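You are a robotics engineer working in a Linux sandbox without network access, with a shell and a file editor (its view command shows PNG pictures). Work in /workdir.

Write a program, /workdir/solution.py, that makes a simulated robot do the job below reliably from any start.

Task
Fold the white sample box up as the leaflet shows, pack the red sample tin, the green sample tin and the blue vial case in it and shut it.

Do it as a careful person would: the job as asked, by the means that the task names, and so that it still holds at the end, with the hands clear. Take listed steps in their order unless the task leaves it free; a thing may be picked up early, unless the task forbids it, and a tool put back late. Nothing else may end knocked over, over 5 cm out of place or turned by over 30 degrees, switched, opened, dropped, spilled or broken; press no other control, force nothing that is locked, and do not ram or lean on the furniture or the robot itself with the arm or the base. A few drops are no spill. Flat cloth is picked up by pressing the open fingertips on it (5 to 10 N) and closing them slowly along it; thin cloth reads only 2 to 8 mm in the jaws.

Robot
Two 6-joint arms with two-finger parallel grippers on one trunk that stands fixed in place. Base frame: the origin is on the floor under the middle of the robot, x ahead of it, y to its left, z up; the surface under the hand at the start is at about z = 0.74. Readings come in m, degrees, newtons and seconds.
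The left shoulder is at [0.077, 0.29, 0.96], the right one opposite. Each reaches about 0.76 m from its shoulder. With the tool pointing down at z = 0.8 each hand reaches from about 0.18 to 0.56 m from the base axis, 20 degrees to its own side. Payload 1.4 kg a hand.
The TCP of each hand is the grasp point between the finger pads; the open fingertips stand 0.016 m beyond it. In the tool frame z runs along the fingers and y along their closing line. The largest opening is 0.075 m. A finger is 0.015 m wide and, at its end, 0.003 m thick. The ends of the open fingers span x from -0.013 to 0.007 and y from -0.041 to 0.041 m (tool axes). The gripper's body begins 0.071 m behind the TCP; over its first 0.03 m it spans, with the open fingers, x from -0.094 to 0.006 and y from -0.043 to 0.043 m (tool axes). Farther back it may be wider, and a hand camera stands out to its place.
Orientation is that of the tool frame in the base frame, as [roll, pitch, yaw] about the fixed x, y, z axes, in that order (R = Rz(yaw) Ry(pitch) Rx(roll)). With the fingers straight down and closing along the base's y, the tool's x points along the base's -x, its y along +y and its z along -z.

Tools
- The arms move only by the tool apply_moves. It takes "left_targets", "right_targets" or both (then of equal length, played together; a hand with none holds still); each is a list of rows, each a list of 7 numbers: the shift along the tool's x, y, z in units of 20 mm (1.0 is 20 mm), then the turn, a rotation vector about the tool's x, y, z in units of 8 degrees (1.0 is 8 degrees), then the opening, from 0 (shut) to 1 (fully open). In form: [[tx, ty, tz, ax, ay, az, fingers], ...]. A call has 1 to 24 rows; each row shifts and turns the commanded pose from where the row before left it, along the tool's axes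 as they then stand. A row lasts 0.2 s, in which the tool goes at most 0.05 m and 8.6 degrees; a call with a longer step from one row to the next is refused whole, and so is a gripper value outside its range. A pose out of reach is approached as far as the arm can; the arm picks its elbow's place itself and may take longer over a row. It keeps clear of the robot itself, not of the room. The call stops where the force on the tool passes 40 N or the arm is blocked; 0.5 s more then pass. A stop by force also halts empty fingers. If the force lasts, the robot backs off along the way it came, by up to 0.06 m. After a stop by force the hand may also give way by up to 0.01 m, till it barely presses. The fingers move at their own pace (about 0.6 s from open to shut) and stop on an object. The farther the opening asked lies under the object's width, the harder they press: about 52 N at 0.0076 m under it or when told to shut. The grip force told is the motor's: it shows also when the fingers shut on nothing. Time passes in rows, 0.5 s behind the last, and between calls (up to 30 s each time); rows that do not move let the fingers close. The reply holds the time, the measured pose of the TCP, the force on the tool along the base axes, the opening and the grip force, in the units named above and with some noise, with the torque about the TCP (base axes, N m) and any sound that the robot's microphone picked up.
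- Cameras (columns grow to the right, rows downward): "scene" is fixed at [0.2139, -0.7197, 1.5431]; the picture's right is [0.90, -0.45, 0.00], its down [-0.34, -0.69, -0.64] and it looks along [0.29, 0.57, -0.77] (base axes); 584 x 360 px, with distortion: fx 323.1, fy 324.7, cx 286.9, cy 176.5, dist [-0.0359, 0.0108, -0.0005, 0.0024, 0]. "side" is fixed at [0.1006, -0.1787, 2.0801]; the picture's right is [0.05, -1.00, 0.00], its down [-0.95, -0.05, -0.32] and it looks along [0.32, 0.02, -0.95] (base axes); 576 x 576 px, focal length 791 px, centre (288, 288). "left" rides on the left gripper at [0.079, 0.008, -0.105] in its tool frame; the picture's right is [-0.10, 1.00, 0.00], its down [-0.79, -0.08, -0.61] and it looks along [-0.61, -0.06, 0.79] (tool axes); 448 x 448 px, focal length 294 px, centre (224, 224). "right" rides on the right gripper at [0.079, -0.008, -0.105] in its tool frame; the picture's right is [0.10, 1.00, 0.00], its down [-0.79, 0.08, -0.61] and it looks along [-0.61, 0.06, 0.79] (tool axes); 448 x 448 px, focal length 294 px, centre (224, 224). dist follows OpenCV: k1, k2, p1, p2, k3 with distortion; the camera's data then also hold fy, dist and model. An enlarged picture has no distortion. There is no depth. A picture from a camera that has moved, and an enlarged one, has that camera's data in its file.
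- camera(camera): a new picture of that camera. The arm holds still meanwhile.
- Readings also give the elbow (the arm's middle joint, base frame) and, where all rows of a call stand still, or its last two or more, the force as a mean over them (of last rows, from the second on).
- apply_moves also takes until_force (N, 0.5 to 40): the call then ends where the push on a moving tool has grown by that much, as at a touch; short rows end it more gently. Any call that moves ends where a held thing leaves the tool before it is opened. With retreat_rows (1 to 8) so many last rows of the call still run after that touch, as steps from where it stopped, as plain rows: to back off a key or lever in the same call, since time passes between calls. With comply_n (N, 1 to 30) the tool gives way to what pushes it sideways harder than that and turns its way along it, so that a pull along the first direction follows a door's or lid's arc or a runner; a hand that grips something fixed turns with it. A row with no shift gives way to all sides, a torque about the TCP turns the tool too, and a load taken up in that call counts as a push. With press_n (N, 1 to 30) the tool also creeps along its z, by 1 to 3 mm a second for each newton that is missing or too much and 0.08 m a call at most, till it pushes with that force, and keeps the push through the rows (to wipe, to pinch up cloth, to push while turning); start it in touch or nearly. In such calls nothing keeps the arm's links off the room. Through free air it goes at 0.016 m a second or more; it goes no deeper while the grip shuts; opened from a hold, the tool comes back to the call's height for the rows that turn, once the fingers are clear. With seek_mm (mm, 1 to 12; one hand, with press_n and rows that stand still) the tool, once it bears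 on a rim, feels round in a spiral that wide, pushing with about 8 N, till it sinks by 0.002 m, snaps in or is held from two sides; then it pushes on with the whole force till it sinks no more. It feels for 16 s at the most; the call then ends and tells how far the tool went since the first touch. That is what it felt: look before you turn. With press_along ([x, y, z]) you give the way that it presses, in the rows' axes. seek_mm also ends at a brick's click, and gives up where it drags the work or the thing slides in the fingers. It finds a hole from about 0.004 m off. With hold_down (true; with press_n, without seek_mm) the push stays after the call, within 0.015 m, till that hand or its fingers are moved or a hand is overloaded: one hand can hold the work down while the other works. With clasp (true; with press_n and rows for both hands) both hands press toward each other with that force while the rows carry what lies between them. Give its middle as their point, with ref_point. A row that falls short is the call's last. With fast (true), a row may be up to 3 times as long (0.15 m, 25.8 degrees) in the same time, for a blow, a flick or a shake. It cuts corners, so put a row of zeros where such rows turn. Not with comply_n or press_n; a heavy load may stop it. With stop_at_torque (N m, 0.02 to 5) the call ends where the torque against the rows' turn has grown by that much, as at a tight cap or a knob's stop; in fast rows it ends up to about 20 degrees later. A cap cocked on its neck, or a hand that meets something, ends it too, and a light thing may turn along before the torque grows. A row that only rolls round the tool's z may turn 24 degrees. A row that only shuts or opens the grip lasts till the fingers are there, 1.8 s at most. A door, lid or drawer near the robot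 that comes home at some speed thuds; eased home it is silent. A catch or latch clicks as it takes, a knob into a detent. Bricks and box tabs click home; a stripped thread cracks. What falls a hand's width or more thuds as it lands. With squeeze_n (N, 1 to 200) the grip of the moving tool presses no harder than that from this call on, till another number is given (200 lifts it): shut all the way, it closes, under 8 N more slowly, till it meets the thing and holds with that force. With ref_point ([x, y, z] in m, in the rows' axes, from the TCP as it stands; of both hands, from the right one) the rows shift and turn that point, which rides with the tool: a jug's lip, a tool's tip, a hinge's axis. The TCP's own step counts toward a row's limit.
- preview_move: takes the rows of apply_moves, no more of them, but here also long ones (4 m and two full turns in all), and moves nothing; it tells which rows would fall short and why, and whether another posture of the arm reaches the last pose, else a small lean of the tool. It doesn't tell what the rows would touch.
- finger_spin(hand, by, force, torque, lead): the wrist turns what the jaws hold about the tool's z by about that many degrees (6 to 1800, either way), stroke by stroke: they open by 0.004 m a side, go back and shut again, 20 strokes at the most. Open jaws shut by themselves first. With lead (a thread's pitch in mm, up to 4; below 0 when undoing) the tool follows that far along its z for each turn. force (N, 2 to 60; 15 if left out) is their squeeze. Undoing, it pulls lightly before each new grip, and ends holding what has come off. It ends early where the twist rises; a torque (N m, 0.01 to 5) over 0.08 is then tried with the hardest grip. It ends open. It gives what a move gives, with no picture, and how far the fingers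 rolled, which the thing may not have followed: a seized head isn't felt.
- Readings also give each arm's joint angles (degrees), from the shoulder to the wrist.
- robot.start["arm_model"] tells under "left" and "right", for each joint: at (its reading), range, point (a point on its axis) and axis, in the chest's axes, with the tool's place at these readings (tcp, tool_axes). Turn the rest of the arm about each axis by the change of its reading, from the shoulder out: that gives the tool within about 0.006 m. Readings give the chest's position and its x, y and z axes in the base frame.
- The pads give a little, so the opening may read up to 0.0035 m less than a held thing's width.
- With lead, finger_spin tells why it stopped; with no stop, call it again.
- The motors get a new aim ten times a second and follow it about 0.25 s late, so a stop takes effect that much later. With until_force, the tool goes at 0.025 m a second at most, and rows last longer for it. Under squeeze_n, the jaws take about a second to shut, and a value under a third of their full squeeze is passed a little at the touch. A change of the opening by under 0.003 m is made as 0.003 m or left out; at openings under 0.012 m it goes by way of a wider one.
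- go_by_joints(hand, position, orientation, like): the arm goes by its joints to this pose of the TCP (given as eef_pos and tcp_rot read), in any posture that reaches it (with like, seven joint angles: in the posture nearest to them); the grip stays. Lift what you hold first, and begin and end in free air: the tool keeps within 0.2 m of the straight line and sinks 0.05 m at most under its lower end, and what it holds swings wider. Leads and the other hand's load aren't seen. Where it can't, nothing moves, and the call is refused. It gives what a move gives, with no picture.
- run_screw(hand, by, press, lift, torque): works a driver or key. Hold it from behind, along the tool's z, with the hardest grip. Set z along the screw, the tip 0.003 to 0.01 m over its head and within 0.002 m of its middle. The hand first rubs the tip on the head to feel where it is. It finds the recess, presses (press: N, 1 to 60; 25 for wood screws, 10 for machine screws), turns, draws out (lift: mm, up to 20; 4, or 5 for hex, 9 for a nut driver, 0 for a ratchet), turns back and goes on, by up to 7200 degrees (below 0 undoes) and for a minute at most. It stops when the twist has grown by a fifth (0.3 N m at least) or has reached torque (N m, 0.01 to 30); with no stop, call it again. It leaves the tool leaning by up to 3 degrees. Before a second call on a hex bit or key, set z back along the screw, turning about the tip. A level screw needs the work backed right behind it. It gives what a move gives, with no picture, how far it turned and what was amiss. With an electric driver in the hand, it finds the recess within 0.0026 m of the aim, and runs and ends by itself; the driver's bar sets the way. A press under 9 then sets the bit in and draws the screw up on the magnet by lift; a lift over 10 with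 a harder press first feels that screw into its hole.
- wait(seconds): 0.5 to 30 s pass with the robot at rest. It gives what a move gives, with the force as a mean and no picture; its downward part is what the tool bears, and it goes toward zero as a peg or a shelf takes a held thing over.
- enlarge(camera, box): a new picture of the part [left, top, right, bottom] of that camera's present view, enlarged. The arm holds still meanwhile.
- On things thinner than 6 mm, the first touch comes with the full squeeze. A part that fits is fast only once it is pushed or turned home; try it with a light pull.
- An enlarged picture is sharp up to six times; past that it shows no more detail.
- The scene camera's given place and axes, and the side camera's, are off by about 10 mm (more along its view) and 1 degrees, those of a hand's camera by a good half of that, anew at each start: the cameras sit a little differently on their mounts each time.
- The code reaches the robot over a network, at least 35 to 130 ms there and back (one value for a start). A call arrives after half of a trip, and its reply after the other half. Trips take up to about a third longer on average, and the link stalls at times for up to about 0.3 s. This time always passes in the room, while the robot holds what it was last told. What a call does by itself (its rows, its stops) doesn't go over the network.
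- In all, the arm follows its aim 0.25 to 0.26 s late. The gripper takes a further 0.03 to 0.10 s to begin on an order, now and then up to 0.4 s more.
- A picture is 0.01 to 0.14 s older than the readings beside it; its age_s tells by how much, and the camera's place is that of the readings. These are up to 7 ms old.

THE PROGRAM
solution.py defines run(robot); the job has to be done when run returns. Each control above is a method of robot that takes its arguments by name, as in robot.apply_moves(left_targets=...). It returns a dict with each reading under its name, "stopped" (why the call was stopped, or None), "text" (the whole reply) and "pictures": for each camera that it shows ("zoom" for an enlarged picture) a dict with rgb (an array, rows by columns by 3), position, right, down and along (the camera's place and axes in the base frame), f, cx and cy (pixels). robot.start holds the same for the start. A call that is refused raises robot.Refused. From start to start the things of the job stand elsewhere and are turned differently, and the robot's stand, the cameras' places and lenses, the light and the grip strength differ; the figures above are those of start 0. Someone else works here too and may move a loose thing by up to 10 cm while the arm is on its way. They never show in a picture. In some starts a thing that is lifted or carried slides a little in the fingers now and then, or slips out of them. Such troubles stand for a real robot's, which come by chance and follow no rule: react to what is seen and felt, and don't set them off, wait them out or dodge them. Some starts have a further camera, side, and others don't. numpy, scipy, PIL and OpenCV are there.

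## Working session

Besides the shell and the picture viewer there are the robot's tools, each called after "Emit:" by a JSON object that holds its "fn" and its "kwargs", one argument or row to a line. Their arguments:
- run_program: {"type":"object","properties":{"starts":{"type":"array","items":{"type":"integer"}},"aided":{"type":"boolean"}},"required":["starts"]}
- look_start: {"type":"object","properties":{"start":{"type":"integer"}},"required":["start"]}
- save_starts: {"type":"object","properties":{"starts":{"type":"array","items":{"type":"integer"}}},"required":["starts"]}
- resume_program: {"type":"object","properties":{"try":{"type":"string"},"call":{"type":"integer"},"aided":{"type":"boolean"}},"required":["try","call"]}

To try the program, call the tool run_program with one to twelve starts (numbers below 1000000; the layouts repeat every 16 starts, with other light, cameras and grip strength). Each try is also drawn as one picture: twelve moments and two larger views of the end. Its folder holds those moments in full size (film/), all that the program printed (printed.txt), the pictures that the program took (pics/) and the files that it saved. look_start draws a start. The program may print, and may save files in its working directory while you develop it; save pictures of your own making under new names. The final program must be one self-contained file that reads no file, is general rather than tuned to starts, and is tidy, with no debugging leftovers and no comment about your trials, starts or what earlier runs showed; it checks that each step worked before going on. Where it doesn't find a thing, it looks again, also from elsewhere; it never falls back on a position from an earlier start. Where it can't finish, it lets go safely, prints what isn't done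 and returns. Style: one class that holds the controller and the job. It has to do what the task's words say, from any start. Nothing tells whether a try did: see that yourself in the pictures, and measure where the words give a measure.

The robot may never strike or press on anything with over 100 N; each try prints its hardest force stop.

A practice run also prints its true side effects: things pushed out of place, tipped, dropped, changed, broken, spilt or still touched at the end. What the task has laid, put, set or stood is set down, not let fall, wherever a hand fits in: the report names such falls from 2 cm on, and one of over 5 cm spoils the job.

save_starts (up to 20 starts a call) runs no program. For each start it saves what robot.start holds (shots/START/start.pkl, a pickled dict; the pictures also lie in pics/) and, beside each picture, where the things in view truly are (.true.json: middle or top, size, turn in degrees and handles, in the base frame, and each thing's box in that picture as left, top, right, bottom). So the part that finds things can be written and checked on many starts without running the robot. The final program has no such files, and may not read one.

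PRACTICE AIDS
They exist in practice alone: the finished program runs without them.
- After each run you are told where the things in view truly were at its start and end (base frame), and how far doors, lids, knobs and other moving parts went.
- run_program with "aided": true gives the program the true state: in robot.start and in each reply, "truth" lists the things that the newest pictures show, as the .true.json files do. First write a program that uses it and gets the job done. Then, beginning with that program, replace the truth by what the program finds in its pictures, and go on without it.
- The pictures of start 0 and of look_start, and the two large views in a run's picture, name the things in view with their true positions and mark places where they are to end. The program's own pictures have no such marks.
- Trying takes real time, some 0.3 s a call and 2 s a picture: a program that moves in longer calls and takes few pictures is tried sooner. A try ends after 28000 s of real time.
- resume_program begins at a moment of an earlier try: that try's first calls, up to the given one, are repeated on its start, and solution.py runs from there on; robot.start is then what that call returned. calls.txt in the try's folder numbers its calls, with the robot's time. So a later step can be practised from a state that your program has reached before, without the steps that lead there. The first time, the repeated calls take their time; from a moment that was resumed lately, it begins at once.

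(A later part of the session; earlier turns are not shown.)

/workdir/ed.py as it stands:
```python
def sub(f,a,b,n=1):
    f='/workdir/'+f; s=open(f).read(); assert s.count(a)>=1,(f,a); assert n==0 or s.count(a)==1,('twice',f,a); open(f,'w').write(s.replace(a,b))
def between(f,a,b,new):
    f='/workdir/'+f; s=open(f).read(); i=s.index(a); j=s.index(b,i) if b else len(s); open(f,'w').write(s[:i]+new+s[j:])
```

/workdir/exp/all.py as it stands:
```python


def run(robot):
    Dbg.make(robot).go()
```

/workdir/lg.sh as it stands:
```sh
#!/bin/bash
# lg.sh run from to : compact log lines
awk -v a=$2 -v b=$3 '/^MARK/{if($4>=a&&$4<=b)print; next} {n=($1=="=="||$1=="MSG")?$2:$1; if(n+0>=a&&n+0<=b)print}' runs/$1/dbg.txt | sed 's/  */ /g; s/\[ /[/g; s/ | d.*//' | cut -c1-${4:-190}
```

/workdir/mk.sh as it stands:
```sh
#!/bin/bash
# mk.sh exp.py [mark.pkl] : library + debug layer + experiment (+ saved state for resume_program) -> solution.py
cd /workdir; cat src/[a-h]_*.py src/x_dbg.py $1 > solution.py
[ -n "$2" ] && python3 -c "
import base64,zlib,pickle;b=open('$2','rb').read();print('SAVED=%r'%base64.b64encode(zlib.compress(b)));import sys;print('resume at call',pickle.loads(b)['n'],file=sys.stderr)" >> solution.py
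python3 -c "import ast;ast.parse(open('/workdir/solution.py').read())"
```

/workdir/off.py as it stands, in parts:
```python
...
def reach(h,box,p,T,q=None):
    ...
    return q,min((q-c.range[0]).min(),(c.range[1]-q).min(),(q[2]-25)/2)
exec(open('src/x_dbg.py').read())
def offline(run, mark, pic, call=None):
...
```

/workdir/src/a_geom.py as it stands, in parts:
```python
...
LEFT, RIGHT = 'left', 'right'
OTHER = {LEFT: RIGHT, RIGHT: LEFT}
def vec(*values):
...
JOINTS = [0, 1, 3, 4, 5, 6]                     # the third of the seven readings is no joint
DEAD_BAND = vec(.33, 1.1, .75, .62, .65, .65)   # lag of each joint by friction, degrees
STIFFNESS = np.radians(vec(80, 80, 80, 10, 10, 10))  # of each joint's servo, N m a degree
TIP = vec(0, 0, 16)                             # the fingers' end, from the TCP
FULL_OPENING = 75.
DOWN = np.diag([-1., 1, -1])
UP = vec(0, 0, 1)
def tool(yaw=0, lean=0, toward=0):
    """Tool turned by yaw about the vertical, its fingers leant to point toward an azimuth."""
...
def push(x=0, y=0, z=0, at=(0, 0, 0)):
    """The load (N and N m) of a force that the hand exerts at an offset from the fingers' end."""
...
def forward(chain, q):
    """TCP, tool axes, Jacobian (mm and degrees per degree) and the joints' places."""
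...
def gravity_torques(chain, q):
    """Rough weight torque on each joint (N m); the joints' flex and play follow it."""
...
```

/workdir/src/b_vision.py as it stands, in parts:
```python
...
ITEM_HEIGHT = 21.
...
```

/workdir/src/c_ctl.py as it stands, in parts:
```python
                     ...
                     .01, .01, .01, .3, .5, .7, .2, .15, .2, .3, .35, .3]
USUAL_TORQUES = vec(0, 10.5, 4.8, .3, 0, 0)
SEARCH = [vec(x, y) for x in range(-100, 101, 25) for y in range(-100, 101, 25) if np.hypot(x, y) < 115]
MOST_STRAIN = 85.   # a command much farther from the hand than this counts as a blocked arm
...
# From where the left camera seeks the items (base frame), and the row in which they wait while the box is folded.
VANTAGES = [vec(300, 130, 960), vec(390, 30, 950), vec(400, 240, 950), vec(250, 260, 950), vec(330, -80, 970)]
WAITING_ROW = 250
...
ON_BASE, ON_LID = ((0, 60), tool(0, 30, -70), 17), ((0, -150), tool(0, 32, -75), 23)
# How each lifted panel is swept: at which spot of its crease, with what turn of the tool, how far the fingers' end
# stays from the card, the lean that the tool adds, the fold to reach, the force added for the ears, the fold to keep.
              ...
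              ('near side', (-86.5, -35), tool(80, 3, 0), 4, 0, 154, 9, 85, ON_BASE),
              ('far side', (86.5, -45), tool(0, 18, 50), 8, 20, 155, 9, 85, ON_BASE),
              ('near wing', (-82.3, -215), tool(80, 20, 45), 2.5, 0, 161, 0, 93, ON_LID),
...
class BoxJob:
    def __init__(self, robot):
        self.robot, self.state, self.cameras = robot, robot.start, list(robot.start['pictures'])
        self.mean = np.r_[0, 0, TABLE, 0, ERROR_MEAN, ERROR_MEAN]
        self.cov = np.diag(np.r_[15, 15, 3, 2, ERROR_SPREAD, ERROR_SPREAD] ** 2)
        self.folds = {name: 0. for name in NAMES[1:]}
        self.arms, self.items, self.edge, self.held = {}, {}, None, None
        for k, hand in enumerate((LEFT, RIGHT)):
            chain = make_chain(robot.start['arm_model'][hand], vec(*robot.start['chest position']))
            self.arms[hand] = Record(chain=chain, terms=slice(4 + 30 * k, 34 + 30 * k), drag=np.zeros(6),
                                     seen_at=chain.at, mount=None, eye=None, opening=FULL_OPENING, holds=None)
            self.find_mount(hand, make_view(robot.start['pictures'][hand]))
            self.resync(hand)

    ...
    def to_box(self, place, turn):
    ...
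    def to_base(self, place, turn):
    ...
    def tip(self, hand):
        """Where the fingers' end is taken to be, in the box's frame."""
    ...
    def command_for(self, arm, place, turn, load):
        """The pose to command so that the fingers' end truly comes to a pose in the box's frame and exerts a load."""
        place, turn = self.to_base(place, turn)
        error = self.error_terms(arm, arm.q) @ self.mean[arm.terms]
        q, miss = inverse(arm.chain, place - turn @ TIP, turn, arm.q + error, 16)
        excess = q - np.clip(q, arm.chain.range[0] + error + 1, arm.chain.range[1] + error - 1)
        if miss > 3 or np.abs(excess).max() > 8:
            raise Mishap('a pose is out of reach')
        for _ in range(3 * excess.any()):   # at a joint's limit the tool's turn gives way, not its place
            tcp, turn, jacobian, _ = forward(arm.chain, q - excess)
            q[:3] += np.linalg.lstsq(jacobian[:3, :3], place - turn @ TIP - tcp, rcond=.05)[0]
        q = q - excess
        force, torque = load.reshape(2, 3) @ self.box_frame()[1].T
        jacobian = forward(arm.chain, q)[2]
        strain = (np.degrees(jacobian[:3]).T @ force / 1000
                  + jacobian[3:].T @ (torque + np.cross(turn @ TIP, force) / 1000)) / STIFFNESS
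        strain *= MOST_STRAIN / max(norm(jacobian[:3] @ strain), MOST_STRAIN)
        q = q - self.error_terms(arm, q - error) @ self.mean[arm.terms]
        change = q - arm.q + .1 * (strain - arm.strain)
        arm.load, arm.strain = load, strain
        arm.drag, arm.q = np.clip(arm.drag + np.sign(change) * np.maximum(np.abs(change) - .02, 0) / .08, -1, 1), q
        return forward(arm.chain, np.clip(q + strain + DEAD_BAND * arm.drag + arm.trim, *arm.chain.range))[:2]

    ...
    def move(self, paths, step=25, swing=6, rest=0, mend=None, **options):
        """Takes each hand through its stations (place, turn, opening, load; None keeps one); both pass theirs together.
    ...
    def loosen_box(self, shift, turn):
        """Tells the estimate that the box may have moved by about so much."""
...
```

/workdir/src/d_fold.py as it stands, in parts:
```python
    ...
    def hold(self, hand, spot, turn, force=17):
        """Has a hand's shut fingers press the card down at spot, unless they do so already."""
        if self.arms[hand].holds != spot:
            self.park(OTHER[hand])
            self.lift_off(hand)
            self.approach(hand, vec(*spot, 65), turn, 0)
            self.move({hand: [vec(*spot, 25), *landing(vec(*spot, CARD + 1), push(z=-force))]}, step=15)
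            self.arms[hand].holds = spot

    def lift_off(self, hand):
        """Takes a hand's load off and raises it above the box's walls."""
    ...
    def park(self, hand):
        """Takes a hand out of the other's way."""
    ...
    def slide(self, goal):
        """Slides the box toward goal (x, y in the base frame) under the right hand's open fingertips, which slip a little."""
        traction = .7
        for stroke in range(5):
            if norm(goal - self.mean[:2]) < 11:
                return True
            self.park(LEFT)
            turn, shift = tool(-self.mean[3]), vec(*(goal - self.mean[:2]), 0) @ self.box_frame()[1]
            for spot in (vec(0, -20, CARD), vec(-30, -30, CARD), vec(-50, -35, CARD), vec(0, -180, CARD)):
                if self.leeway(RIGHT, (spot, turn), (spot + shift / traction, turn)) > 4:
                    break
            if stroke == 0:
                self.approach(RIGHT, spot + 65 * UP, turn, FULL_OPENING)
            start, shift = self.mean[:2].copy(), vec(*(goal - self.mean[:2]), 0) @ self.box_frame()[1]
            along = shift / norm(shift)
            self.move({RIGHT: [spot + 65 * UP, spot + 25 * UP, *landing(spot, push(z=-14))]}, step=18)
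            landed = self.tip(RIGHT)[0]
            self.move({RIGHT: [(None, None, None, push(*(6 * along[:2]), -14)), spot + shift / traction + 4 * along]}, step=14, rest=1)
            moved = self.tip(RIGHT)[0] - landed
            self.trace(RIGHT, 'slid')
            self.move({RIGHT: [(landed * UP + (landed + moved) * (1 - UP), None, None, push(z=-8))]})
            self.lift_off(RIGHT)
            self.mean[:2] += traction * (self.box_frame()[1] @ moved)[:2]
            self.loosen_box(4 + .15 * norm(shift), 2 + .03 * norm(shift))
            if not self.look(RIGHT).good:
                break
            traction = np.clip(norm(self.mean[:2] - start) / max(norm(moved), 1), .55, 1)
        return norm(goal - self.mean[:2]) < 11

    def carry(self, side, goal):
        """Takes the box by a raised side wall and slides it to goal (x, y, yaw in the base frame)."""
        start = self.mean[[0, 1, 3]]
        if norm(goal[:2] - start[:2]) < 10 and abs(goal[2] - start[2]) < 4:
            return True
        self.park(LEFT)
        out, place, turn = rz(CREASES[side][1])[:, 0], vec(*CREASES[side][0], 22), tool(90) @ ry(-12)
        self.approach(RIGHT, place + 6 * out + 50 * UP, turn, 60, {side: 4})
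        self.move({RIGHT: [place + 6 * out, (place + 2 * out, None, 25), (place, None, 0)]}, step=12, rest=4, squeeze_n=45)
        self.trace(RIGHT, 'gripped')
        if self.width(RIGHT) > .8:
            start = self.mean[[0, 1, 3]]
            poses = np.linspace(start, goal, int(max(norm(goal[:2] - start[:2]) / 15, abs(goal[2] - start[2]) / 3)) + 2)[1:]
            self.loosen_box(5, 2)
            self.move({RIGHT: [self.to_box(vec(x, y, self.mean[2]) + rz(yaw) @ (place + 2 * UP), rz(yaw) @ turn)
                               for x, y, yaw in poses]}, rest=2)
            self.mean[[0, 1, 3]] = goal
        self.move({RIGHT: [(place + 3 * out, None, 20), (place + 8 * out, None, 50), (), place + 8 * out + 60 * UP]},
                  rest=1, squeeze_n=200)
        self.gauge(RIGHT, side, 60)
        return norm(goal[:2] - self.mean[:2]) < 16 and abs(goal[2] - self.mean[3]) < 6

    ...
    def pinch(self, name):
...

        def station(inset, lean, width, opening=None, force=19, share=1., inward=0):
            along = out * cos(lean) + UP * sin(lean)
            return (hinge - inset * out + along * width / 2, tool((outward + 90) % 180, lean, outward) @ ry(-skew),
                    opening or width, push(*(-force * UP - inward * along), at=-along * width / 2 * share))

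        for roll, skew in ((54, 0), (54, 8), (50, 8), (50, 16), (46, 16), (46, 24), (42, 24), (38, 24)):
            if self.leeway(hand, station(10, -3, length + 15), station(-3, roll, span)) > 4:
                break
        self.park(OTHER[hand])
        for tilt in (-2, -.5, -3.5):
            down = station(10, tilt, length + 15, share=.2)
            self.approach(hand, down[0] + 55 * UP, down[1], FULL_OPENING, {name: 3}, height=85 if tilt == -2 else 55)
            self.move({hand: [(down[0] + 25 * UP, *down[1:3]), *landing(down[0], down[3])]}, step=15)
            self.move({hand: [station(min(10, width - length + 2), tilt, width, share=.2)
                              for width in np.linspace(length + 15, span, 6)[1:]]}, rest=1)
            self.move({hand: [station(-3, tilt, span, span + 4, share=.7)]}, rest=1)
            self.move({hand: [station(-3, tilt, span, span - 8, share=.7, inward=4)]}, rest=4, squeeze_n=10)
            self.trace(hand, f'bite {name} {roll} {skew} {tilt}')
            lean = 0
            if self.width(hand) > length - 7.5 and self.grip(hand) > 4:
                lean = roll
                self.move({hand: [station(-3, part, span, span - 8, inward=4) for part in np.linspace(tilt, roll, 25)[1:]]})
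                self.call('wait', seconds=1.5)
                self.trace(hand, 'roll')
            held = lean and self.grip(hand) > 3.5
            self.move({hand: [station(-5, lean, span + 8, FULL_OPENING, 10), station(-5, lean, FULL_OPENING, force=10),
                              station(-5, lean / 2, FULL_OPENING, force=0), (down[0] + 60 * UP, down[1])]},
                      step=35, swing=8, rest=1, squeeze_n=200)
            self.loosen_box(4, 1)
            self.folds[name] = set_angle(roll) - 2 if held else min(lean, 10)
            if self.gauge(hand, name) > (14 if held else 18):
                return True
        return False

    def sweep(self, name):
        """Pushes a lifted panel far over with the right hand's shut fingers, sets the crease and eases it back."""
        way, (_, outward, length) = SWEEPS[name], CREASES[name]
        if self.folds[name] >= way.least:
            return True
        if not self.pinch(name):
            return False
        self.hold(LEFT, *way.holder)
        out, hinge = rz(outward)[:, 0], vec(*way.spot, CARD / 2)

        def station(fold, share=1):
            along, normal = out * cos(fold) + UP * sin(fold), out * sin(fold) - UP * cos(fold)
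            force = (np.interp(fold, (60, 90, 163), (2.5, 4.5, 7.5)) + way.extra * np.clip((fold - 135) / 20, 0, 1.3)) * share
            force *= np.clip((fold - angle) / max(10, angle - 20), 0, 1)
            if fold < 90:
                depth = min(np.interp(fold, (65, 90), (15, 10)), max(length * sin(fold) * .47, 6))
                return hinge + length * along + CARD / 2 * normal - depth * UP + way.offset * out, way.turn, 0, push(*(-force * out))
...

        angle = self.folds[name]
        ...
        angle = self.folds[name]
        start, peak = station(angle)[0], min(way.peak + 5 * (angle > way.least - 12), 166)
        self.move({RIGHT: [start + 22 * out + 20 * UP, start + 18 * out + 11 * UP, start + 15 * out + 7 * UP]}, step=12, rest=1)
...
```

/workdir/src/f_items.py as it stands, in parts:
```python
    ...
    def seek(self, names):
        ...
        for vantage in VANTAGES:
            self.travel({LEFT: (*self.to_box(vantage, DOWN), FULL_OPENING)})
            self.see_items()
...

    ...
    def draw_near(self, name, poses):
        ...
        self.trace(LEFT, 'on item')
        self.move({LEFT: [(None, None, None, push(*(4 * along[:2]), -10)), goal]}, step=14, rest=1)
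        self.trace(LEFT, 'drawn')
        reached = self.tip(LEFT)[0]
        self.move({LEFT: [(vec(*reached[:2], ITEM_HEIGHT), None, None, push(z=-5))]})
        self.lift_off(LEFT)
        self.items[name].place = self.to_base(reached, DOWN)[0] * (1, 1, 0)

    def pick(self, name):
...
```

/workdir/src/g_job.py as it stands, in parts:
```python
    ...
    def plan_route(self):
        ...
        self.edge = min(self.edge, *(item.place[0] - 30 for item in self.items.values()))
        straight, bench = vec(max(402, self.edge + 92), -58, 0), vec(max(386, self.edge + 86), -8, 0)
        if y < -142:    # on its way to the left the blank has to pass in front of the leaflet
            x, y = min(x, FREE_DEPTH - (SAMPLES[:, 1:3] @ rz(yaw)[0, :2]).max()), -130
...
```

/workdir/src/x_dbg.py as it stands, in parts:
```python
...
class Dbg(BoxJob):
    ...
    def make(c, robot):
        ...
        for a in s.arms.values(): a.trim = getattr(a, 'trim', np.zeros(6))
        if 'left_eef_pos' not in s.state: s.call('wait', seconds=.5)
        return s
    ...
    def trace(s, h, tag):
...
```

```bash
cd /workdir; cat > /tmp/e1.py <<'E'
exec(open('/workdir/ed.py').read())
# friction of the shoulder
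sub('src/c_ctl.py', "        return forward(arm.chain, np.clip(q + strain + DEAD_BAND * arm.drag + arm.trim, *arm.chain.range))[:2]",
"""        friction = DEAD_BAND + LOADED_BAND * (np.abs(gravity_torques(arm.chain, q)) - USUAL_TORQUES)
        return forward(arm.chain, np.clip(q + strain + friction * arm.drag + arm.trim, *arm.chain.range))[:2]""")
sub('src/a_geom.py', "DEAD_BAND = vec(.33, 1.1, .75, .62, .65, .65)   # lag of each joint by friction, degrees\n",
"""USUAL_TORQUES = vec(0, 10.5, 4.8, .3, 0, 0)     # of the arm's weight, N m
DEAD_BAND = vec(.33, 1.3, .75, .62, .65, .65)   # lag of each joint by friction, degrees
LOADED_BAND = vec(0, .1, 0, 0, 0, 0)            # and what each further N m adds to it
""")
sub('src/c_ctl.py', "USUAL_TORQUES = vec(0, 10.5, 4.8, .3, 0, 0)\n", "")
# pinch
sub('src/d_fold.py', "def station(inset, lean, width, opening=None, force=19, share=1., inward=0):", "def station(inset, lean, width, opening=None, force=PINCH_FORCES[outward], share=1., inward=0):")
between('src/d_fold.py', "            self.move({hand: [station(-5, lean, span + 8, FULL_OPENING, 10)", "            self.loosen_box(4, 1)",
"""            self.move({hand: [station(-3, lean, span + 6, span + 11, 12)]}, rest=1, squeeze_n=200)
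            free = station(-3, lean, span + 6, span + 11, 0)
            self.move({hand: [free, free[0] + 16 * UP, (down[0] + 60 * UP, down[1], FULL_OPENING)]}, step=30, swing=8, rest=1)
""")
sub('src/c_ctl.py', "# How each lifted panel is swept:", "PINCH_FORCES = {0: 20, 90: 21, 180: 26, -90: 22}   # on the crease, by the way that the panel lies from it\n# How each lifted panel is swept:")
sub('src/c_ctl.py', "tool(0, 18, 50), 8, 20, 155, 9, 85", "tool(0, 18, 50), 8, 20, 160, 9, 85")
sub('src/d_fold.py', "min(way.peak + 5 * (angle > way.least - 12), 166)", "way.peak + 4 * (angle > way.least - 12)")
# berth
sub('src/d_fold.py', """        for tilt in (-2, -.5, -3.5):
            down =""", """        for tilt in (-2, -.5, -3.5):
            self.keep_berth()
            down =""")
sub('src/d_fold.py', "        self.hold(LEFT, *way.holder)\n", "        self.keep_berth()\n        self.hold(LEFT, *way.holder)\n")
sub('src/d_fold.py', """        traction = .7
        for stroke in range(5):""", """        self.berth, traction = goal, .7
        for stroke in range(5):""")
sub('src/d_fold.py', """    def carry(self, side, goal):
        \"\"\"Takes the box by a raised side wall and slides it to goal (x, y, yaw in the base frame).\"\"\"
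        start = self.mean[[0, 1, 3]]
""", """    def keep_berth(self):
        \"\"\"Slides the box back to where it was last put if it has got too far from there to be worked on.\"\"\"
        away = self.mean[:2] - self.berth
        if not -13 < away[0] < 25 or abs(away[1]) > 28:
            self.slide(self.berth)

    def carry(self, side, goal):
        \"\"\"Takes the box by a raised side wall and slides it to goal (x, y, yaw in the base frame).\"\"\"
        self.berth, start = goal[:2], self.mean[[0, 1, 3]]
""")
sub('src/c_ctl.py', "self.arms, self.items, self.edge, self.held = {}, {}, None, None", "self.arms, self.items, self.edge, self.berth, self.held = {}, {}, None, None, None")
sub('src/g_job.py', "        straight, bench = vec(max(402, self.edge + 92), -58, 0), vec(max(386, self.edge + 86), -8, 0)\n",
"""        farther = max(self.edge - 296, 0)   # the near creases have to stay on the table
        straight, bench = vec(404 + farther, -58 - 1.2 * farther, 0), vec(max(390, self.edge + 88), -8, 0)
""")
# draw_near
sub('src/f_items.py', """        self.move({LEFT: [(None, None, None, push(*(4 * along[:2]), -10)), goal]}, step=14, rest=1)
        self.trace(LEFT, 'drawn')
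        reached = self.tip(LEFT)[0]
        self.move({LEFT: [(vec(*reached[:2], ITEM_HEIGHT), None, None, push(z=-5))]})
        self.lift_off(LEFT)
        self.items[name].place = self.to_base(reached, DOWN)[0] * (1, 1, 0)
""", """        if self.tip(LEFT)[0][2] > 7:
            self.move({LEFT: [(None, None, None, push(*(4 * along[:2]), -10)), goal]}, step=14, rest=1)
            self.trace(LEFT, 'drawn')
            reached = self.tip(LEFT)[0]
            self.move({LEFT: [(vec(*reached[:2], ITEM_HEIGHT), None, None, push(z=-5))]})
            self.items[name].place = self.to_base(reached, DOWN)[0] * (1, 1, 0)
        self.lift_off(LEFT)
""")
sub('src/x_dbg.py', "        if 'left_eef_pos' not in s.state", "        if not hasattr(s, 'berth'): s.berth = s.mean[:2].copy()\n        if 'left_eef_pos' not in s.state")
E
python3 /tmp/e1.py; cat > /tmp/v.py <<'E'
exec(open('/workdir/off.py').read())
for v in [(300,130,960),(390,30,950),(380,30,900),(400,240,950),(400,240,910),(250,260,950),(330,-80,970),(320,-60,900),(300,-40,920)]:
    print(v, [round(float(reach(LEFT,(0,0,0),vec(v[0],v[1],v[2]-740),tool(0,l,0))[1])) for l in (0,10,20)])
E
python3 /tmp/v.py
```

```text
(300, 130, 960) [12, 21, 29]
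(390, 30, 950) [-5, 11, 24]
(380, 30, 900) [11, 24, 31]
(400, 240, 950) [10, 23, 35]
(400, 240, 910) [19, 31, 42]
(250, 260, 950) [15, 22, 28]
(330, -80, 970) [-99, -99, 6]
(320, -60, 900) [6, 18, 25]
(300, -40, 920) [8, 18, 27]
```

```bash
cd /workdir; cat > /tmp/e2.py <<'E'
exec(open('/workdir/ed.py').read())
sub('src/d_fold.py', """        self.park(OTHER[hand])
        for tilt in (-2, -.5, -3.5):
            self.keep_berth()
""", """        for tilt in (-2, -.5, -3.5):
            self.keep_berth()
            self.park(OTHER[hand])
""")
sub('src/c_ctl.py', "vec(390, 30, 950), vec(400, 240, 950), vec(250, 260, 950), vec(330, -80, 970)]", "vec(385, 30, 930), vec(400, 240, 950), vec(250, 260, 950), vec(320, -60, 915)]")
sub('src/f_items.py', "self.to_box(vantage, DOWN)", "self.to_box(vantage, tool(0, 10))")
E
python3 /tmp/e2.py; (python3 dry.py 3 0 8 13 > /tmp/d1.txt 2>&1 &) ; python3 dry.py 3 2 7 9 > /tmp/d2.txt 2>&1; sleep 5; cat /tmp/d1.txt /tmp/d2.txt | cut -c1-170
```

```text
== layout 0 [ 515.  -199.1] -14.0 edge 312
  move the red sample tin out of the True low 3 ('L6', ([-86., 395.,  85.])) gap 524 wx 434 14s draw [554. 121.]->[527. 205.] lean 10
  draw the blank near                True low 1 ('L6', ([-86., 395.,  96.])) gap 521 wx 393 14s [ 425. -199.]
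  break the crease of the near side  True low 3 ('R3', ([-107.,  -35.,   37.])) gap 404 wx 332 23s bite near side 46 16 -2
  break the crease of the near wing  True low 5 ('R3', ([-101., -222.,   33.])) gap 406 wx 335 23s bite near wing 42 24 -2
  break the crease of the inner      True low 13 ('L3', ([ -5., 157.,  36.])) gap 316 wx 393 25s bite inner 46 24 -2
  fold the near wing                 True low 2 ('L3', ([-57.,  78.,  85.])) gap 158 wx 248 35s
  raise the lid                      True low 1 ('R3', ([   0., -184.,  188.])) gap 243 wx 413 43s
  pack the red sample tin            True low 3 ('L6', ([128., 211.,  85.])) gap 383 wx 396 21s put [369.  22.]
  total 709
== layout 8 [507.  -41.4] -331.0 edge 312
  find the blank                     True low 1 ('R6', ([-48., -38., 120.])) gap 261 wx 340 11s
  raise the near side                True low 1 ('R3', ([-107.,  -35.,   16.])) gap 113 wx 305 62s bite near side 38 24 -2
  break the crease of the far side   True low 4 ('R6', ([109., -45.,  85.])) gap 391 wx 357 23s bite far side 54 8 -2
  break the crease of the near wing  True low 4 ('R6', ([109., -45.,  85.])) gap 436 wx 349 23s bite near wing 42 24 -2
  break the crease of the inner      True low 13 ('L3', ([ -5., 157.,  36.])) gap 316 wx 393 25s bite inner 46 24 -2
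  raise the far side                 True low -6 ('R6', ([162., -45.,  81.])) gap 234 wx 412 32s
  fold the near wing                 True low 2 ('L3', ([-57.,  78.,  85.])) gap 158 wx 248 35s
  raise the lid                      True low 1 ('R3', ([   0., -184.,  188.])) gap 243 wx 413 43s
  total 680
== layout 13 [ 433.1 -218. ] -30.0 edge 212
  break the crease of the near side  True low 6 ('R3', ([-107.,  -35.,   37.])) gap 384 wx 314 23s bite near side 46 16 -2
  break the crease of the near wing  True low 5 ('R3', ([-100., -222.,   34.])) gap 388 wx 317 23s bite near wing 46 16 -2
  break the crease of the inner      True low 7 ('L3', ([ -5., 157.,  36.])) gap 332 wx 393 25s bite inner 46 16 -2
  raise the lid                      True low 3 ('R3', ([   0., -184.,  188.])) gap 242 wx 413 43s
  total 711
== layout 2 [ 460.1 -202.6] -344.0 edge 312
  raise the near side                True low 5 ('R3', ([-108.,  -35.,   36.])) gap 112 wx 276 61s bite near side 42 24 -2
  break the crease of the far side   True low 5 ('R6', ([109., -45.,  85.])) gap 391 wx 357 23s bite far side 54 8 -2
  break the crease of the near wing  True low 5 ('R6', ([109., -45.,  85.])) gap 436 wx 349 23s bite near wing 42 24 -2
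  break the crease of the inner      True low 13 ('L3', ([ -5., 157.,  36.])) gap 316 wx 393 25s bite inner 46 24 -2
  raise the far side                 True low -6 ('R6', ([162., -45.,  85.])) gap 234 wx 412 32s
  fold the near wing                 True low 3 ('L3', ([-57.,  78.,  85.])) gap 158 wx 248 35s
  raise the lid                      True low 1 ('R3', ([   0., -184.,  188.])) gap 243 wx 413 43s
  total 705
== layout 7 [459.1 -33.1] -354.0 edge 312
  raise the near side                True low 7 ('R3', ([-108.,  -35.,   36.])) gap 117 wx 284 60s bite near side 42 24 -2
  break the crease of the far side   True low 4 ('R6', ([109., -45.,  85.])) gap 391 wx 357 23s bite far side 54 8 -2
  break the crease of the near wing  True low 4 ('R6', ([109., -45.,  85.])) gap 436 wx 349 23s bite near wing 42 24 -2
  break the crease of the inner      True low 13 ('L3', ([ -5., 157.,  36.])) gap 316 wx 393 25s bite inner 46 24 -2
  raise the far side                 True low -6 ('R6', ([162., -45.,  85.])) gap 234 wx 412 32s
  fold the near wing                 True low 2 ('L3', ([-57.,  78.,  85.])) gap 158 wx 248 35s
  raise the lid                      True low 1 ('R3', ([   0., -184.,  188.])) gap 243 wx 413 43s
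  total 677
== layout 9 [ 388.9 -339.7] -6.0 edge 212
  break the crease of the near side  True low 6 ('R3', ([-107.,  -35.,   37.])) gap 384 wx 314 23s bite near side 46 16 -2
  break the crease of the near wing  True low 5 ('R3', ([-100., -222.,   34.])) gap 388 wx 317 23s bite near wing 46 16 -2
  break the crease of the inner      True low 7 ('L3', ([ -5., 157.,  36.])) gap 333 wx 393 25s bite inner 46 16 -2
  raise the lid                      True low 3 ('R3', ([   0., -184.,  188.])) gap 242 wx 413 43s
  total 704
```

```bash
cd /workdir; ./mk.sh exp/all.py
```

```text
(no output)
```

Emit:
{"fn": "run_program", "kwargs": {
  "starts": [0,8,13],
  "aided": true
}}

```text
start 0: the program ran to its end; ended at 468 s after 247 calls; force stops 1, the hardest at 40 N; side effects: none; picture: runs/069_start0/film.png
truly, at the start (base frame, m): white sample box middle [0.515, -0.199, 0.741], turned 166.0 degrees; red sample tin middle [0.554, 0.121, 0.75], turned 42.0 degrees; white sample box inside top [0.515, -0.201, 0.743], turned 166.0 degrees; green sample tin middle [0.47, 0.084, 0.75], turned 9.0 degrees; blue vial case middle [0.654, 0.147, 0.75], turned -45.0 degrees; white sample box right side middle [0.407, -0.172, 0.741], turned to 0.0 degrees (shut 90.0, open 0.0); white sample box right front ear middle [0.434, -0.068, 0.741], turned to -0.0 degrees (shut 90.0, open 0.0); white sample box right back ear middle [0.382, -0.274, 0.741], turned to 0.0 degrees (shut 90.0, open 0.0); white sample box front wall middle [0.541, -0.096, 0.741], turned to -0.0 degrees (shut 90.0, open 0.0); white sample box wall top middle [0.548, -0.069, 0.741], turned to -0.0 degrees (shut 90.0, open 0.0); white sample box inner wall middle [0.555,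 -0.042, 0.741], turned to 0.0 degrees (shut 90.0, open 0.0); white sample box back wall middle [0.489, -0.302, 0.741], turned to -0.0 degrees (shut 90.0, open 0.0); white sample box right lid wing middle [0.366, -0.378, 0.741], turned to 0.0 degrees (shut 90.0, open 0.0); white sample box lid middle [0.464, -0.4, 0.741], turned to 0.0 degrees (shut 90.0, open 0.0); white sample box left side middle [0.623, -0.226, 0.741], turned to 0.0 degrees (shut 90.0, open 0.0); white sample box left front ear middle [0.649, -0.122, 0.741], turned to -0.0 degrees (shut 90.0, open 0.0)
truly, at the end (base frame, m): white sample box middle [0.412, -0.014, 0.742], turned -176.0 degrees; red sample tin middle [0.519, 0.228, 0.75], turned 42.0 degrees; white sample box inside top [0.412, -0.016, 0.743], turned -176.0 degrees; green sample tin middle [0.358, 0.251, 0.75], turned 8.0 degrees; blue vial case middle [0.654, 0.147, 0.75], turned -45.0 degrees; white sample box left back ear middle [0.479, -0.089, 0.768], turned to 85.8 degrees (shut 90.0, open 0.0); white sample box front wall middle [0.404, 0.092, 0.742], turned to 1.0 degrees (shut 90.0, open 0.0); white sample box wall top middle [0.402, 0.12, 0.742], turned to 0.4 degrees (shut 90.0, open 0.0); white sample box right side middle [0.326, -0.021, 0.766], turned to 90.2 degrees (shut 90.0, open 0.0); white sample box inner wall middle [0.4, 0.145, 0.752], turned to 20.9 degrees (shut 90.0, open 0.0); white sample box left side middle [0.5, -0.007, 0.766], turned to 86.1 degrees (shut 90.0, open 0.0); white sample box left front ear middle [0.509, 0.096, 0.765], turned to -33.9 degrees (shut 90.0, open 0.0); white sample box back wall middle [0.421, -0.12, 0.742], turned to -0.0 degrees (shut 90.0, open 0.0); white sample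 box left lid wing middle [0.527, -0.216, 0.75], turned to 27.5 degrees (shut 90.0, open 0.0); white sample box lid middle [0.428, -0.221, 0.741], turned to 0.0 degrees (shut 90.0, open 0.0); white sample box right back ear middle [0.317, -0.121, 0.766], turned to -38.9 degrees (shut 90.0, open 0.0)
truly, parts that move: white sample box right side turns from 90 (shut) to 0 (open) degrees: 0 at the start, 0 to 159.8 on the way, 90.2 at the end; white sample box right front ear turns from 90 (shut) to 0 (open) degrees: -0 at the start, -74.7 to 0.5 on the way, -39 at the end; white sample box right back ear turns from 90 (shut) to 0 (open) degrees: 0 at the start, -74.7 to 0.8 on the way, -38.9 at the end; white sample box front wall turns from 90 (shut) to 0 (open) degrees: -0 at the start, -0.2 to 2 on the way, 1 at the end; white sample box wall top turns from 90 (shut) to 0 (open) degrees: -0 at the start, -0.5 to 1.3 on the way, 0.4 at the end; white sample box inner wall turns from 90 (shut) to 0 (open) degrees: 0 at the start, -0.1 to 46.7 on the way, 20.9 at the end; white sample box back wall turns from 90 (shut) to 0 (open) degrees: -0 at the start, -1.3 to 0.3 on the way, -0 at the end; white sample box right lid wing turns from 90 (shut) to 0 (open) degrees: 0 at the start, 0 to 43.9 on the way, 17.7 at the end
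  93 break the crease of the near side MISHAP a move was cut short (stopped in row 6 (right hand): the force on the tool passed its limit at 40 N (the readings are from after the stop); the
  99 again: break the crease of the near side
  220 again: fold in the far back ear
  227 again: fold in the far back ear
  234 again: fold in the far back ear
FAILED 241 17 could not fold in the far back ear: its check failed fbe=86 ffe=-34 fs=86 fw=28 front=1 inner=21 nfe=-39 | d [-2.1 -4.6 -1.8 -0.7] t0

start 8: the program ran to its end; ended at 326 s after 183 calls; force stops 0; side effects: none; picture: runs/069_start8/film.png
truly, at the start (base frame, m): white sample box middle [0.507, -0.041, 0.741], turned -151.0 degrees; red sample tin middle [0.384, 0.182, 0.75], turned 111.0 degrees; white sample box inside top [0.508, -0.043, 0.743], turned -151.0 degrees; green sample tin middle [0.413, 0.282, 0.75], turned 154.0 degrees; blue vial case middle [0.551, 0.266, 0.75], turned -39.0 degrees; white sample box right front ear middle [0.358, -0.002, 0.741], turned to -0.0 degrees (shut 90.0, open 0.0); white sample box inner wall middle [0.428, 0.099, 0.741], turned to 0.0 degrees (shut 90.0, open 0.0); white sample box right side middle [0.41, -0.096, 0.741], turned to 0.0 degrees (shut 90.0, open 0.0); white sample box wall top middle [0.441, 0.076, 0.741], turned to -0.0 degrees (shut 90.0, open 0.0); white sample box front wall middle [0.455, 0.051, 0.741], turned to -0.0 degrees (shut 90.0, open 0.0); white sample box left front ear middle [0.551, 0.107, 0.741], turned to -0.0 degrees (shut 90.0, open 0.0); white sample box right back ear middle [0.462, -0.188, 0.741], turned to 0.0 degrees (shut 90.0, open 0.0); white sample box back wall middle [0.559, -0.134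, 0.741], turned to -0.0 degrees (shut 90.0, open 0.0); white sample box left side middle [0.604, 0.013, 0.741], turned to 0.0 degrees (shut 90.0, open 0.0); white sample box right lid wing middle [0.522, -0.274, 0.741], turned to 0.0 degrees (shut 90.0, open 0.0); white sample box lid middle [0.608, -0.222, 0.741], turned to 0.0 degrees (shut 90.0, open 0.0)
truly, at the end (base frame, m): white sample box middle [0.43, -0.079, 0.741], turned -177.0 degrees; red sample tin middle [0.351, 0.25, 0.75], turned 114.0 degrees; white sample box inside top [0.43, -0.08, 0.743], turned -177.0 degrees; green sample tin middle [0.413, 0.282, 0.75], turned 154.0 degrees; blue vial case middle [0.551, 0.266, 0.75], turned -39.0 degrees; white sample box front wall middle [0.424, 0.027, 0.742], turned to 0.7 degrees (shut 90.0, open 0.0); white sample box wall top middle [0.423, 0.055, 0.742], turned to 1.0 degrees (shut 90.0, open 0.0); white sample box right side middle [0.343, -0.083, 0.766], turned to 89.4 degrees (shut 90.0, open 0.0); white sample box right front ear middle [0.321, 0.018, 0.766], turned to -35.8 degrees (shut 90.0, open 0.0); white sample box inner wall middle [0.421, 0.081, 0.752], turned to 21.0 degrees (shut 90.0, open 0.0); white sample box left front ear middle [0.532, 0.034, 0.753], turned to 0.3 degrees (shut 90.0, open 0.0); white sample box left side middle [0.538, -0.073, 0.752], turned to 26.5 degrees (shut 90.0, open 0.0); white sample box right lid wing middle [0.341, -0.294, 0.747], turned to 17.8 degrees (shut 90.0, open 0.0); white sample box back wall middle [0.435, -0.185, 0.741], turned to 0.0 degrees (shut 90.0, open 0.0); white sample box right back ear middle [0.332, -0.184, 0.766], turned to -35.8 degrees (shut 90.0, open 0.0); white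 sample box lid middle [0.44, -0.286, 0.741], turned to -0.0 degrees (shut 90.0, open 0.0)
truly, parts that move: white sample box right front ear turns from 90 (shut) to 0 (open) degrees: -0 at the start, -71.5 to 0.1 on the way, -35.8 at the end; white sample box inner wall turns from 90 (shut) to 0 (open) degrees: 0 at the start, -0.1 to 46.6 on the way, 21 at the end; white sample box right side turns from 90 (shut) to 0 (open) degrees: 0 at the start, 0 to 158.8 on the way, 89.4 at the end; white sample box wall top turns from 90 (shut) to 0 (open) degrees: -0 at the start, -0.4 to 1.1 on the way, 1 at the end; white sample box front wall turns from 90 (shut) to 0 (open) degrees: -0 at the start, -0.2 to 0.9 on the way, 0.7 at the end; white sample box left front ear turns from 90 (shut) to 0 (open) degrees: -0 at the start, -0 to 0.4 on the way, 0.3 at the end; white sample box right back ear turns from 90 (shut) to 0 (open) degrees: 0 at the start, -71.4 to 0.7 on the way, -35.8 at the end; white sample box back wall turns from 90 (shut) to 0 (open) degrees: -0 at the start, -0.3 to 0.3 on the way, 0 at the end
  60 again: raise the near side
  143 raise the far side MISHAP a pose is out of reach
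  149 again: raise the far side
  152 raise the far side MISHAP a pose is out of reach
  158 again: raise the far side
  161 raise the far side MISHAP a pose is out of reach
  167 again: raise the far side
  171 raise the far side MISHAP a pose is out of reach
FAILED 177 14 could not raise the far side: a pose is out of reach fs=26 inner=21 nbe=-36 nfe=-36 nw=18 top=1 | d [-6. 12.6 -1.5 1.9] t0

start 13: the program ran to its end; ended at 479 s after 248 calls; force stops 0; side effects: none; picture: runs/069_start13/film.png
truly, at the start (base frame, m): white sample box middle [0.433, -0.218, 0.741], turned 150.0 degrees; red sample tin middle [0.355, 0.218, 0.75], turned 8.0 degrees; white sample box inside top [0.432, -0.22, 0.743], turned 150.0 degrees; green sample tin middle [0.409, 0.101, 0.75], turned -138.0 degrees; blue vial case middle [0.497, 0.069, 0.75], turned -94.0 degrees; white sample box right side middle [0.337, -0.162, 0.741], turned to 0.0 degrees (shut 90.0, open 0.0); white sample box right back ear middle [0.284, -0.254, 0.741], turned to 0.0 degrees (shut 90.0, open 0.0); white sample box back wall middle [0.38, -0.31, 0.741], turned to -0.0 degrees (shut 90.0, open 0.0); white sample box right front ear middle [0.391, -0.069, 0.741], turned to -0.0 degrees (shut 90.0, open 0.0); white sample box front wall middle [0.487, -0.126, 0.741], turned to -0.0 degrees (shut 90.0, open 0.0); white sample box right lid wing middle [0.24, -0.349, 0.741], turned to 0.0 degrees (shut 90.0, open 0.0); white sample box wall top middle [0.501, -0.102, 0.741], turned to -0.0 degrees (shut 90.0, open 0.0); white sample box lid middle [0.329, -0.397, 0.741], turned to 0.0 degrees (shut 90.0, open 0.0); white sample box left side middle [0.529, -0.274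, 0.741], turned to 0.0 degrees (shut 90.0, open 0.0); white sample box left back ear middle [0.476, -0.365, 0.741], turned to 0.0 degrees (shut 90.0, open 0.0); white sample box inner wall middle [0.514, -0.078, 0.741], turned to 0.0 degrees (shut 90.0, open 0.0)
truly, at the end (base frame, m): white sample box middle [0.392, -0.008, 0.741], turned -178.0 degrees; red sample tin middle [0.28, 0.249, 0.75], turned 9.0 degrees; white sample box inside top [0.392, -0.009, 0.743], turned -178.0 degrees; green sample tin middle [0.354, 0.249, 0.75], turned -140.0 degrees; blue vial case middle [0.432, 0.249, 0.75], turned -180.0 degrees; white sample box left back ear middle [0.456, -0.083, 0.768], turned to 91.2 degrees (shut 90.0, open 0.0); white sample box front wall middle [0.389, 0.099, 0.742], turned to 0.8 degrees (shut 90.0, open 0.0); white sample box wall top middle [0.388, 0.127, 0.742], turned to 0.6 degrees (shut 90.0, open 0.0); white sample box right side middle [0.306, -0.01, 0.766], turned to 90.2 degrees (shut 90.0, open 0.0); white sample box inner wall middle [0.387, 0.152, 0.751], turned to 20.5 degrees (shut 90.0, open 0.0); white sample box right front ear middle [0.284, 0.09, 0.766], turned to -38.3 degrees (shut 90.0, open 0.0); white sample box left side middle [0.481, -0.005, 0.766], turned to 85.1 degrees (shut 90.0, open 0.0); white sample box left front ear middle [0.495, 0.097, 0.764], turned to -37.5 degrees (shut 90.0, open 0.0); white sample box left lid wing middle [0.498, -0.215, 0.75], turned to 27.6 degrees (shut 90.0, open 0.0); white sample box back wall middle [0.396, -0.114, 0.741], turned to 0.0 degrees (shut 90.0, open 0.0); white sample box lid middle [0.399, -0.215, 0.741], turned to -0.0 degrees (shut 90.0, open 0.0)
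truly, parts that move: white sample box right side turns from 90 (shut) to 0 (open) degrees: 0 at the start, 0 to 159.5 on the way, 90.2 at the end; white sample box right back ear turns from 90 (shut) to 0 (open) degrees: 0 at the start, -73.7 to 0.6 on the way, -38.3 at the end; white sample box back wall turns from 90 (shut) to 0 (open) degrees: -0 at the start, -0.5 to 0.4 on the way, 0 at the end; white sample box right front ear turns from 90 (shut) to 0 (open) degrees: -0 at the start, -73.7 to 0.4 on the way, -38.3 at the end; white sample box front wall turns from 90 (shut) to 0 (open) degrees: -0 at the start, -0.6 to 0.9 on the way, 0.8 at the end; white sample box right lid wing turns from 90 (shut) to 0 (open) degrees: 0 at the start, -0.3 to 49.5 on the way, 23 at the end; white sample box wall top turns from 90 (shut) to 0 (open) degrees: -0 at the start, -0.5 to 1.2 on the way, 0.6 at the end; white sample box lid turns from 90 (shut) to 0 (open) degrees: 0 at the start, -0.4 to 0.1 on the way, -0 at the end
  221 again: fold in the far back ear
  228 again: fold in the far back ear
  235 again: fold in the far back ear
FAILED 242 17 could not fold in the far back ear: its check failed fbe=91 ffe=-38 fs=85 fw=28 front=1 inner=20 nfe=-38 | d [-6.7 -2.6 -0.4 0.1] t0
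```

```bash
cd /workdir; ./lg.sh 069_start0 195 241 200; echo; ./lg.sh 069_start13 196 228 200
```

```text
 MSG 195 stops so far: 1, the hardest at 40 N
196 look r ok 93 - 27 dp [-1.1 -0.9 0.3] dr [0. -0.1 -0.2] ns=92(26, 1) nfe=-30(0, 0) nbe=-32(3, 7)
MARK 15 call 196 t=375
== 196 t=375 raise the far side fbe=-34 ffe=-34 fs=88 inner=21 nbe=-39 nfe=-39 ns=91 nw=18
MARK 16 call 196 t=375
== 196 t=375 slide the box toward the left hand fbe=-34 ffe=-34 fs=88 inner=21 nbe=-39 nfe=-39 ns=91 nw=18
 MSG 197 stops so far: 1, the hardest at 40 N
 MSG 198 stops so far: 1, the hardest at 40 N
 MSG 199 stops so far: 1, the hardest at 40 N
200 look r ok 105 - 1 dp [-1.6 0.3 0.3] dr [-0.2 0.3 0.3] 
 MSG 201 stops so far: 1, the hardest at 40 N
 MSG 202 stops so far: 1, the hardest at 40 N
202 slid r [-23.9 83.9 1.8] e [10.4 -1.6 -1.2] r [0.4 -1.5 -0.2] F [-0.7 -9.5 15.1] w 75.0 g 0 fbe=-34 ffe=-34 fs=87 inner=21 nbe=-39 nfe=-39
 MSG 203 stops so far: 1, the hardest at 40 N
 MSG 204 stops so far: 1, the hardest at 40 N
205 look r ok 91 - 6 dp [1.9 4.3 0.3] dr [0. 0.1 -2.5] 
MARK 17 call 205 t=393
== 205 t=393 fold in the far back ear fbe=-34 ffe=-34 fs=87 inner=21 nbe=-39 nfe=-39
 MSG 206 stops so far: 1, the hardest at 40 N
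 MSG 207 stops so far: 1, the hardest at 40 N
208 look l ok 160 - 21 dp [3.1 2.3 0.8] dr [-0. -0.2 -0.2] 
 MSG 209 stops so far: 1, the hardest at 40 N
 MSG 210 stops so far: 1, the hardest at 40 N
211 look r ok 68 - 17 dp [0. 0.3 -0.1] dr [0. -0. 0.1] fs=86(0, 0) fbe=-34(22, 3)
 MSG 212 stops so far: 1, the hardest at 40 N
 MSG 213 stops so far: 1, the hardest at 40 N
 MSG 214 stops so far: 1, the hardest at 40 N
214 ear held r [87.1 -113.8 26.5] e [0.6 2.4 -4.5] r [0.1 0. 0.3] F [1.3 0.3 0.6] w 2.4 g 18 ffe=-34 fw=28 inner=21 nfe=-39
 MSG 215 stops so far: 1, the hardest at 40 N
 MSG 216 stops so far: 1, the hardest at 40 N
 MSG 217 stops so far: 1, the hardest at 40 N
217 ear peak r [68.8 -51.3 27.2] e [-4.7 -8.8 -3.8] r [-1.9 1.3 2.6] F [-6.5 -6.3 0.4] w 5.7 g 19 back=-1 fbe=147 ffe=-34 fw=28 front=2 inner=21 nfe=-39
 MSG 218 stops so far: 1, the hardest at 40 N
 MSG 219 stops so far: 1, the hardest at 40 N
220 look r ok 102 - 22 dp [-0.8 1.4 -0.7] dr [0. 0.2 0.6] fbe=0(11, 21) fs=86(32, 1)
== 220 t=430 fold in the far back ear fbe=86 ffe=-34 fs=86 fw=28 front=1 inner=21 nbe=-39 nfe=-39
 MSG 221 stops so far: 1, the hardest at 40 N
222 look r ok 64 - 10 dp [0.3 -0.1 0.1] dr [0.2 -0.1 0.1] fs=85(0, 0) fbe=0(0, 0)
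 MSG 223 stops so far: 1, the hardest at 40 N
 MSG 224 stops so far: 1, the hardest at 40 N
 MSG 225 stops so far: 1, the hardest at 40 N
225 ear held r [86.5 -116.9 28.4] e [0.1 -0.7 -2.6] r [-0.2 0.1 -0.5] F [-0.4 0.1 1.7] w 0.0 g 0 fbe=86 ffe=-34 fs=86 fw=28 front=1 inner=21 nfe=-39
 MSG 226 stops so far: 1, the hardest at 40 N
227 look r ok 68 - 19 dp [0.2 -1.3 -0.2] dr [0. -0.1 -0.5] fbe=0(0, 0) fs=84(0, 0)
== 227 t=442 fold in the far back ear fbe=86 ffe=-34 fs=86 fw=28 front=1 inner=21 nfe=-39
 MSG 228 stops so far: 1, the hardest at 40 N
229 look r ok 61 - 19 dp [0.1 0.3 0. ] dr [0. -0.1 0.1] fs=83(0, 0) fbe=0(0, 0)
 MSG 230 stops so far: 1, the hardest at 40 N
 MSG 231 stops so far: 1, the hardest at 40 N
 MSG 232 stops so far: 1, the hardest at 40 N
232 ear held r [85.9 -116.4 30. ] e [-0.5 -0.2 -1. ] r [-0.3 0.2 0.1] F [-2.8 -1. 1.7] w 0.0 g 40 fbe=86 ffe=-34 fs=86 fw=28 front=1 inner=21 nfe=-39
 MSG 233 stops so far: 1, the hardest at 40 N
234 look r ok 73 - 16 dp [-0.1 0.2 -0.1] dr [0. -0. 0.1] fbe=0(0, 0) fs=82(0, 0)
== 234 t=452 fold in the far back ear fbe=86 ffe=-34 fs=86 fw=28 front=1 inner=21 nfe=-39
 MSG 235 stops so far: 1, the hardest at 40 N
236 look r ok 69 - 13 dp [0.2 -0. 0.1] dr [0. -0.1 -0. ] fs=81(0, 0) fbe=0(0, 0)
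 MSG 237 stops so far: 1, the hardest at 40 N
 MSG 238 stops so far: 1, the hardest at 40 N
 MSG 239 stops so far: 1, the hardest at 40 N
239 ear held r [85.3 -116.9 25.9] e [-1.1 -0.7 -5.1] r [-0.4 0.3 -0. ] F [0.2 -0.1 2.1] w 0.0 g 0 fbe=86 ffe=-34 fs=86 fw=28 front=1 inner=21 nfe=-39
 MSG 240 stops so far: 1, the hardest at 40 N
241 look r ok 74 - 29 dp [-0.3 0.1 0. ] dr [0. -0. -0.] fbe=2(1, 10) fs=80(0, 0)

197 look r ok 73 - 14 dp [-1.3 -0.8 0.3] dr [0. -0.1 -0.5] ns=92(21, 2) nfe=-30(0, 0) nbe=-39(8, 2)
MARK 15 call 197 t=384
== 197 t=384 raise the far side fbe=-38 ffe=-38 fs=88 inner=21 nbe=-38 nfe=-38 nw=23 top=1
MARK 16 call 197 t=384
== 197 t=384 slide the box toward the left hand fbe=-38 ffe=-38 fs=88 inner=21 nbe=-38 nfe=-38 nw=23 top=1
201 look r ok 83 - 2 dp [-0.5 -1.3 -0.4] dr [-0.3 0.1 0.2] 
203 slid r [-17.9 52.9 3.1] e [8.3 0.5 0.1] r [1. -0.6 -0.4] F [1.3 -10. 15.7] w 75.0 g 0 fbe=-38 ffe=-38 fs=88 inner=20 nbe=-38 nfe=-38
206 look r ok 95 - 0 dp [3.4 0.6 -0.6] dr [-0.3 0.1 -1.6] 
MARK 17 call 206 t=402
== 206 t=402 fold in the far back ear fbe=-38 ffe=-38 fs=88 inner=20 nbe=-38 nfe=-38
209 look l ok 160 - 16 dp [-1.5 1.7 1.4] dr [-0.1 -0.1 -0. ] 
212 look r ok 82 - 10 dp [-1.3 0.6 -0.1] dr [0.3 0. -0.3] fs=86(0, 0) fbe=-38(25, 2)
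215 ear held r [86. -117.2 29. ] e [-0.5 -1. -2. ] r [-0.2 -0.2 -0.2] F [6.8 3.4 -0.1] w 2.6 g 16 ffe=-38 fw=28 inner=20 nfe=-38
218 ear peak r [71.9 -43.7 29.4] e [-1.6 -1.2 -1.6] r [0.2 0.7 1. ] F [-5.6 -5.6 0.5] w 2.7 g 16 fbe=157 ffe=-38 fw=28 front=1 inner=20 nbe=-38 nfe=-38
221 look r ok 100 - 18 dp [-0.6 -0.5 -0.8] dr [-0.2 0.2 0.7] fbe=0(12, 18) fs=85(33, 0)
== 221 t=439 fold in the far back ear fbe=91 ffe=-38 fs=85 fw=28 front=1 inner=20 nbe=-38 nfe=-38
223 look r ok 81 - 4 dp [-1.1 0. -0.7] dr [0.2 -0.1 -0.4] fs=83(0, 0) fbe=0(0, 0)
226 ear held r [84.2 -118.7 27.5] e [-2.2 -2.5 -3.5] r [-0.4 0.4 0.1] F [-2.2 -0.6 1.7] w 0.0 g 0 fbe=91 ffe=-38 fs=85 fw=28 front=1 inner=20 nfe=-38
228 look r ok 95 - 5 dp [-0.4 0.4 -0.1] dr [0.1 -0.1 -0.1] fbe=0(0, 0) fs=83(0, 0)
== 228 t=452 fold in the far back ear fbe=91 ffe=-38 fs=85 fw=28 front=1 inner=20 nfe=-38
```

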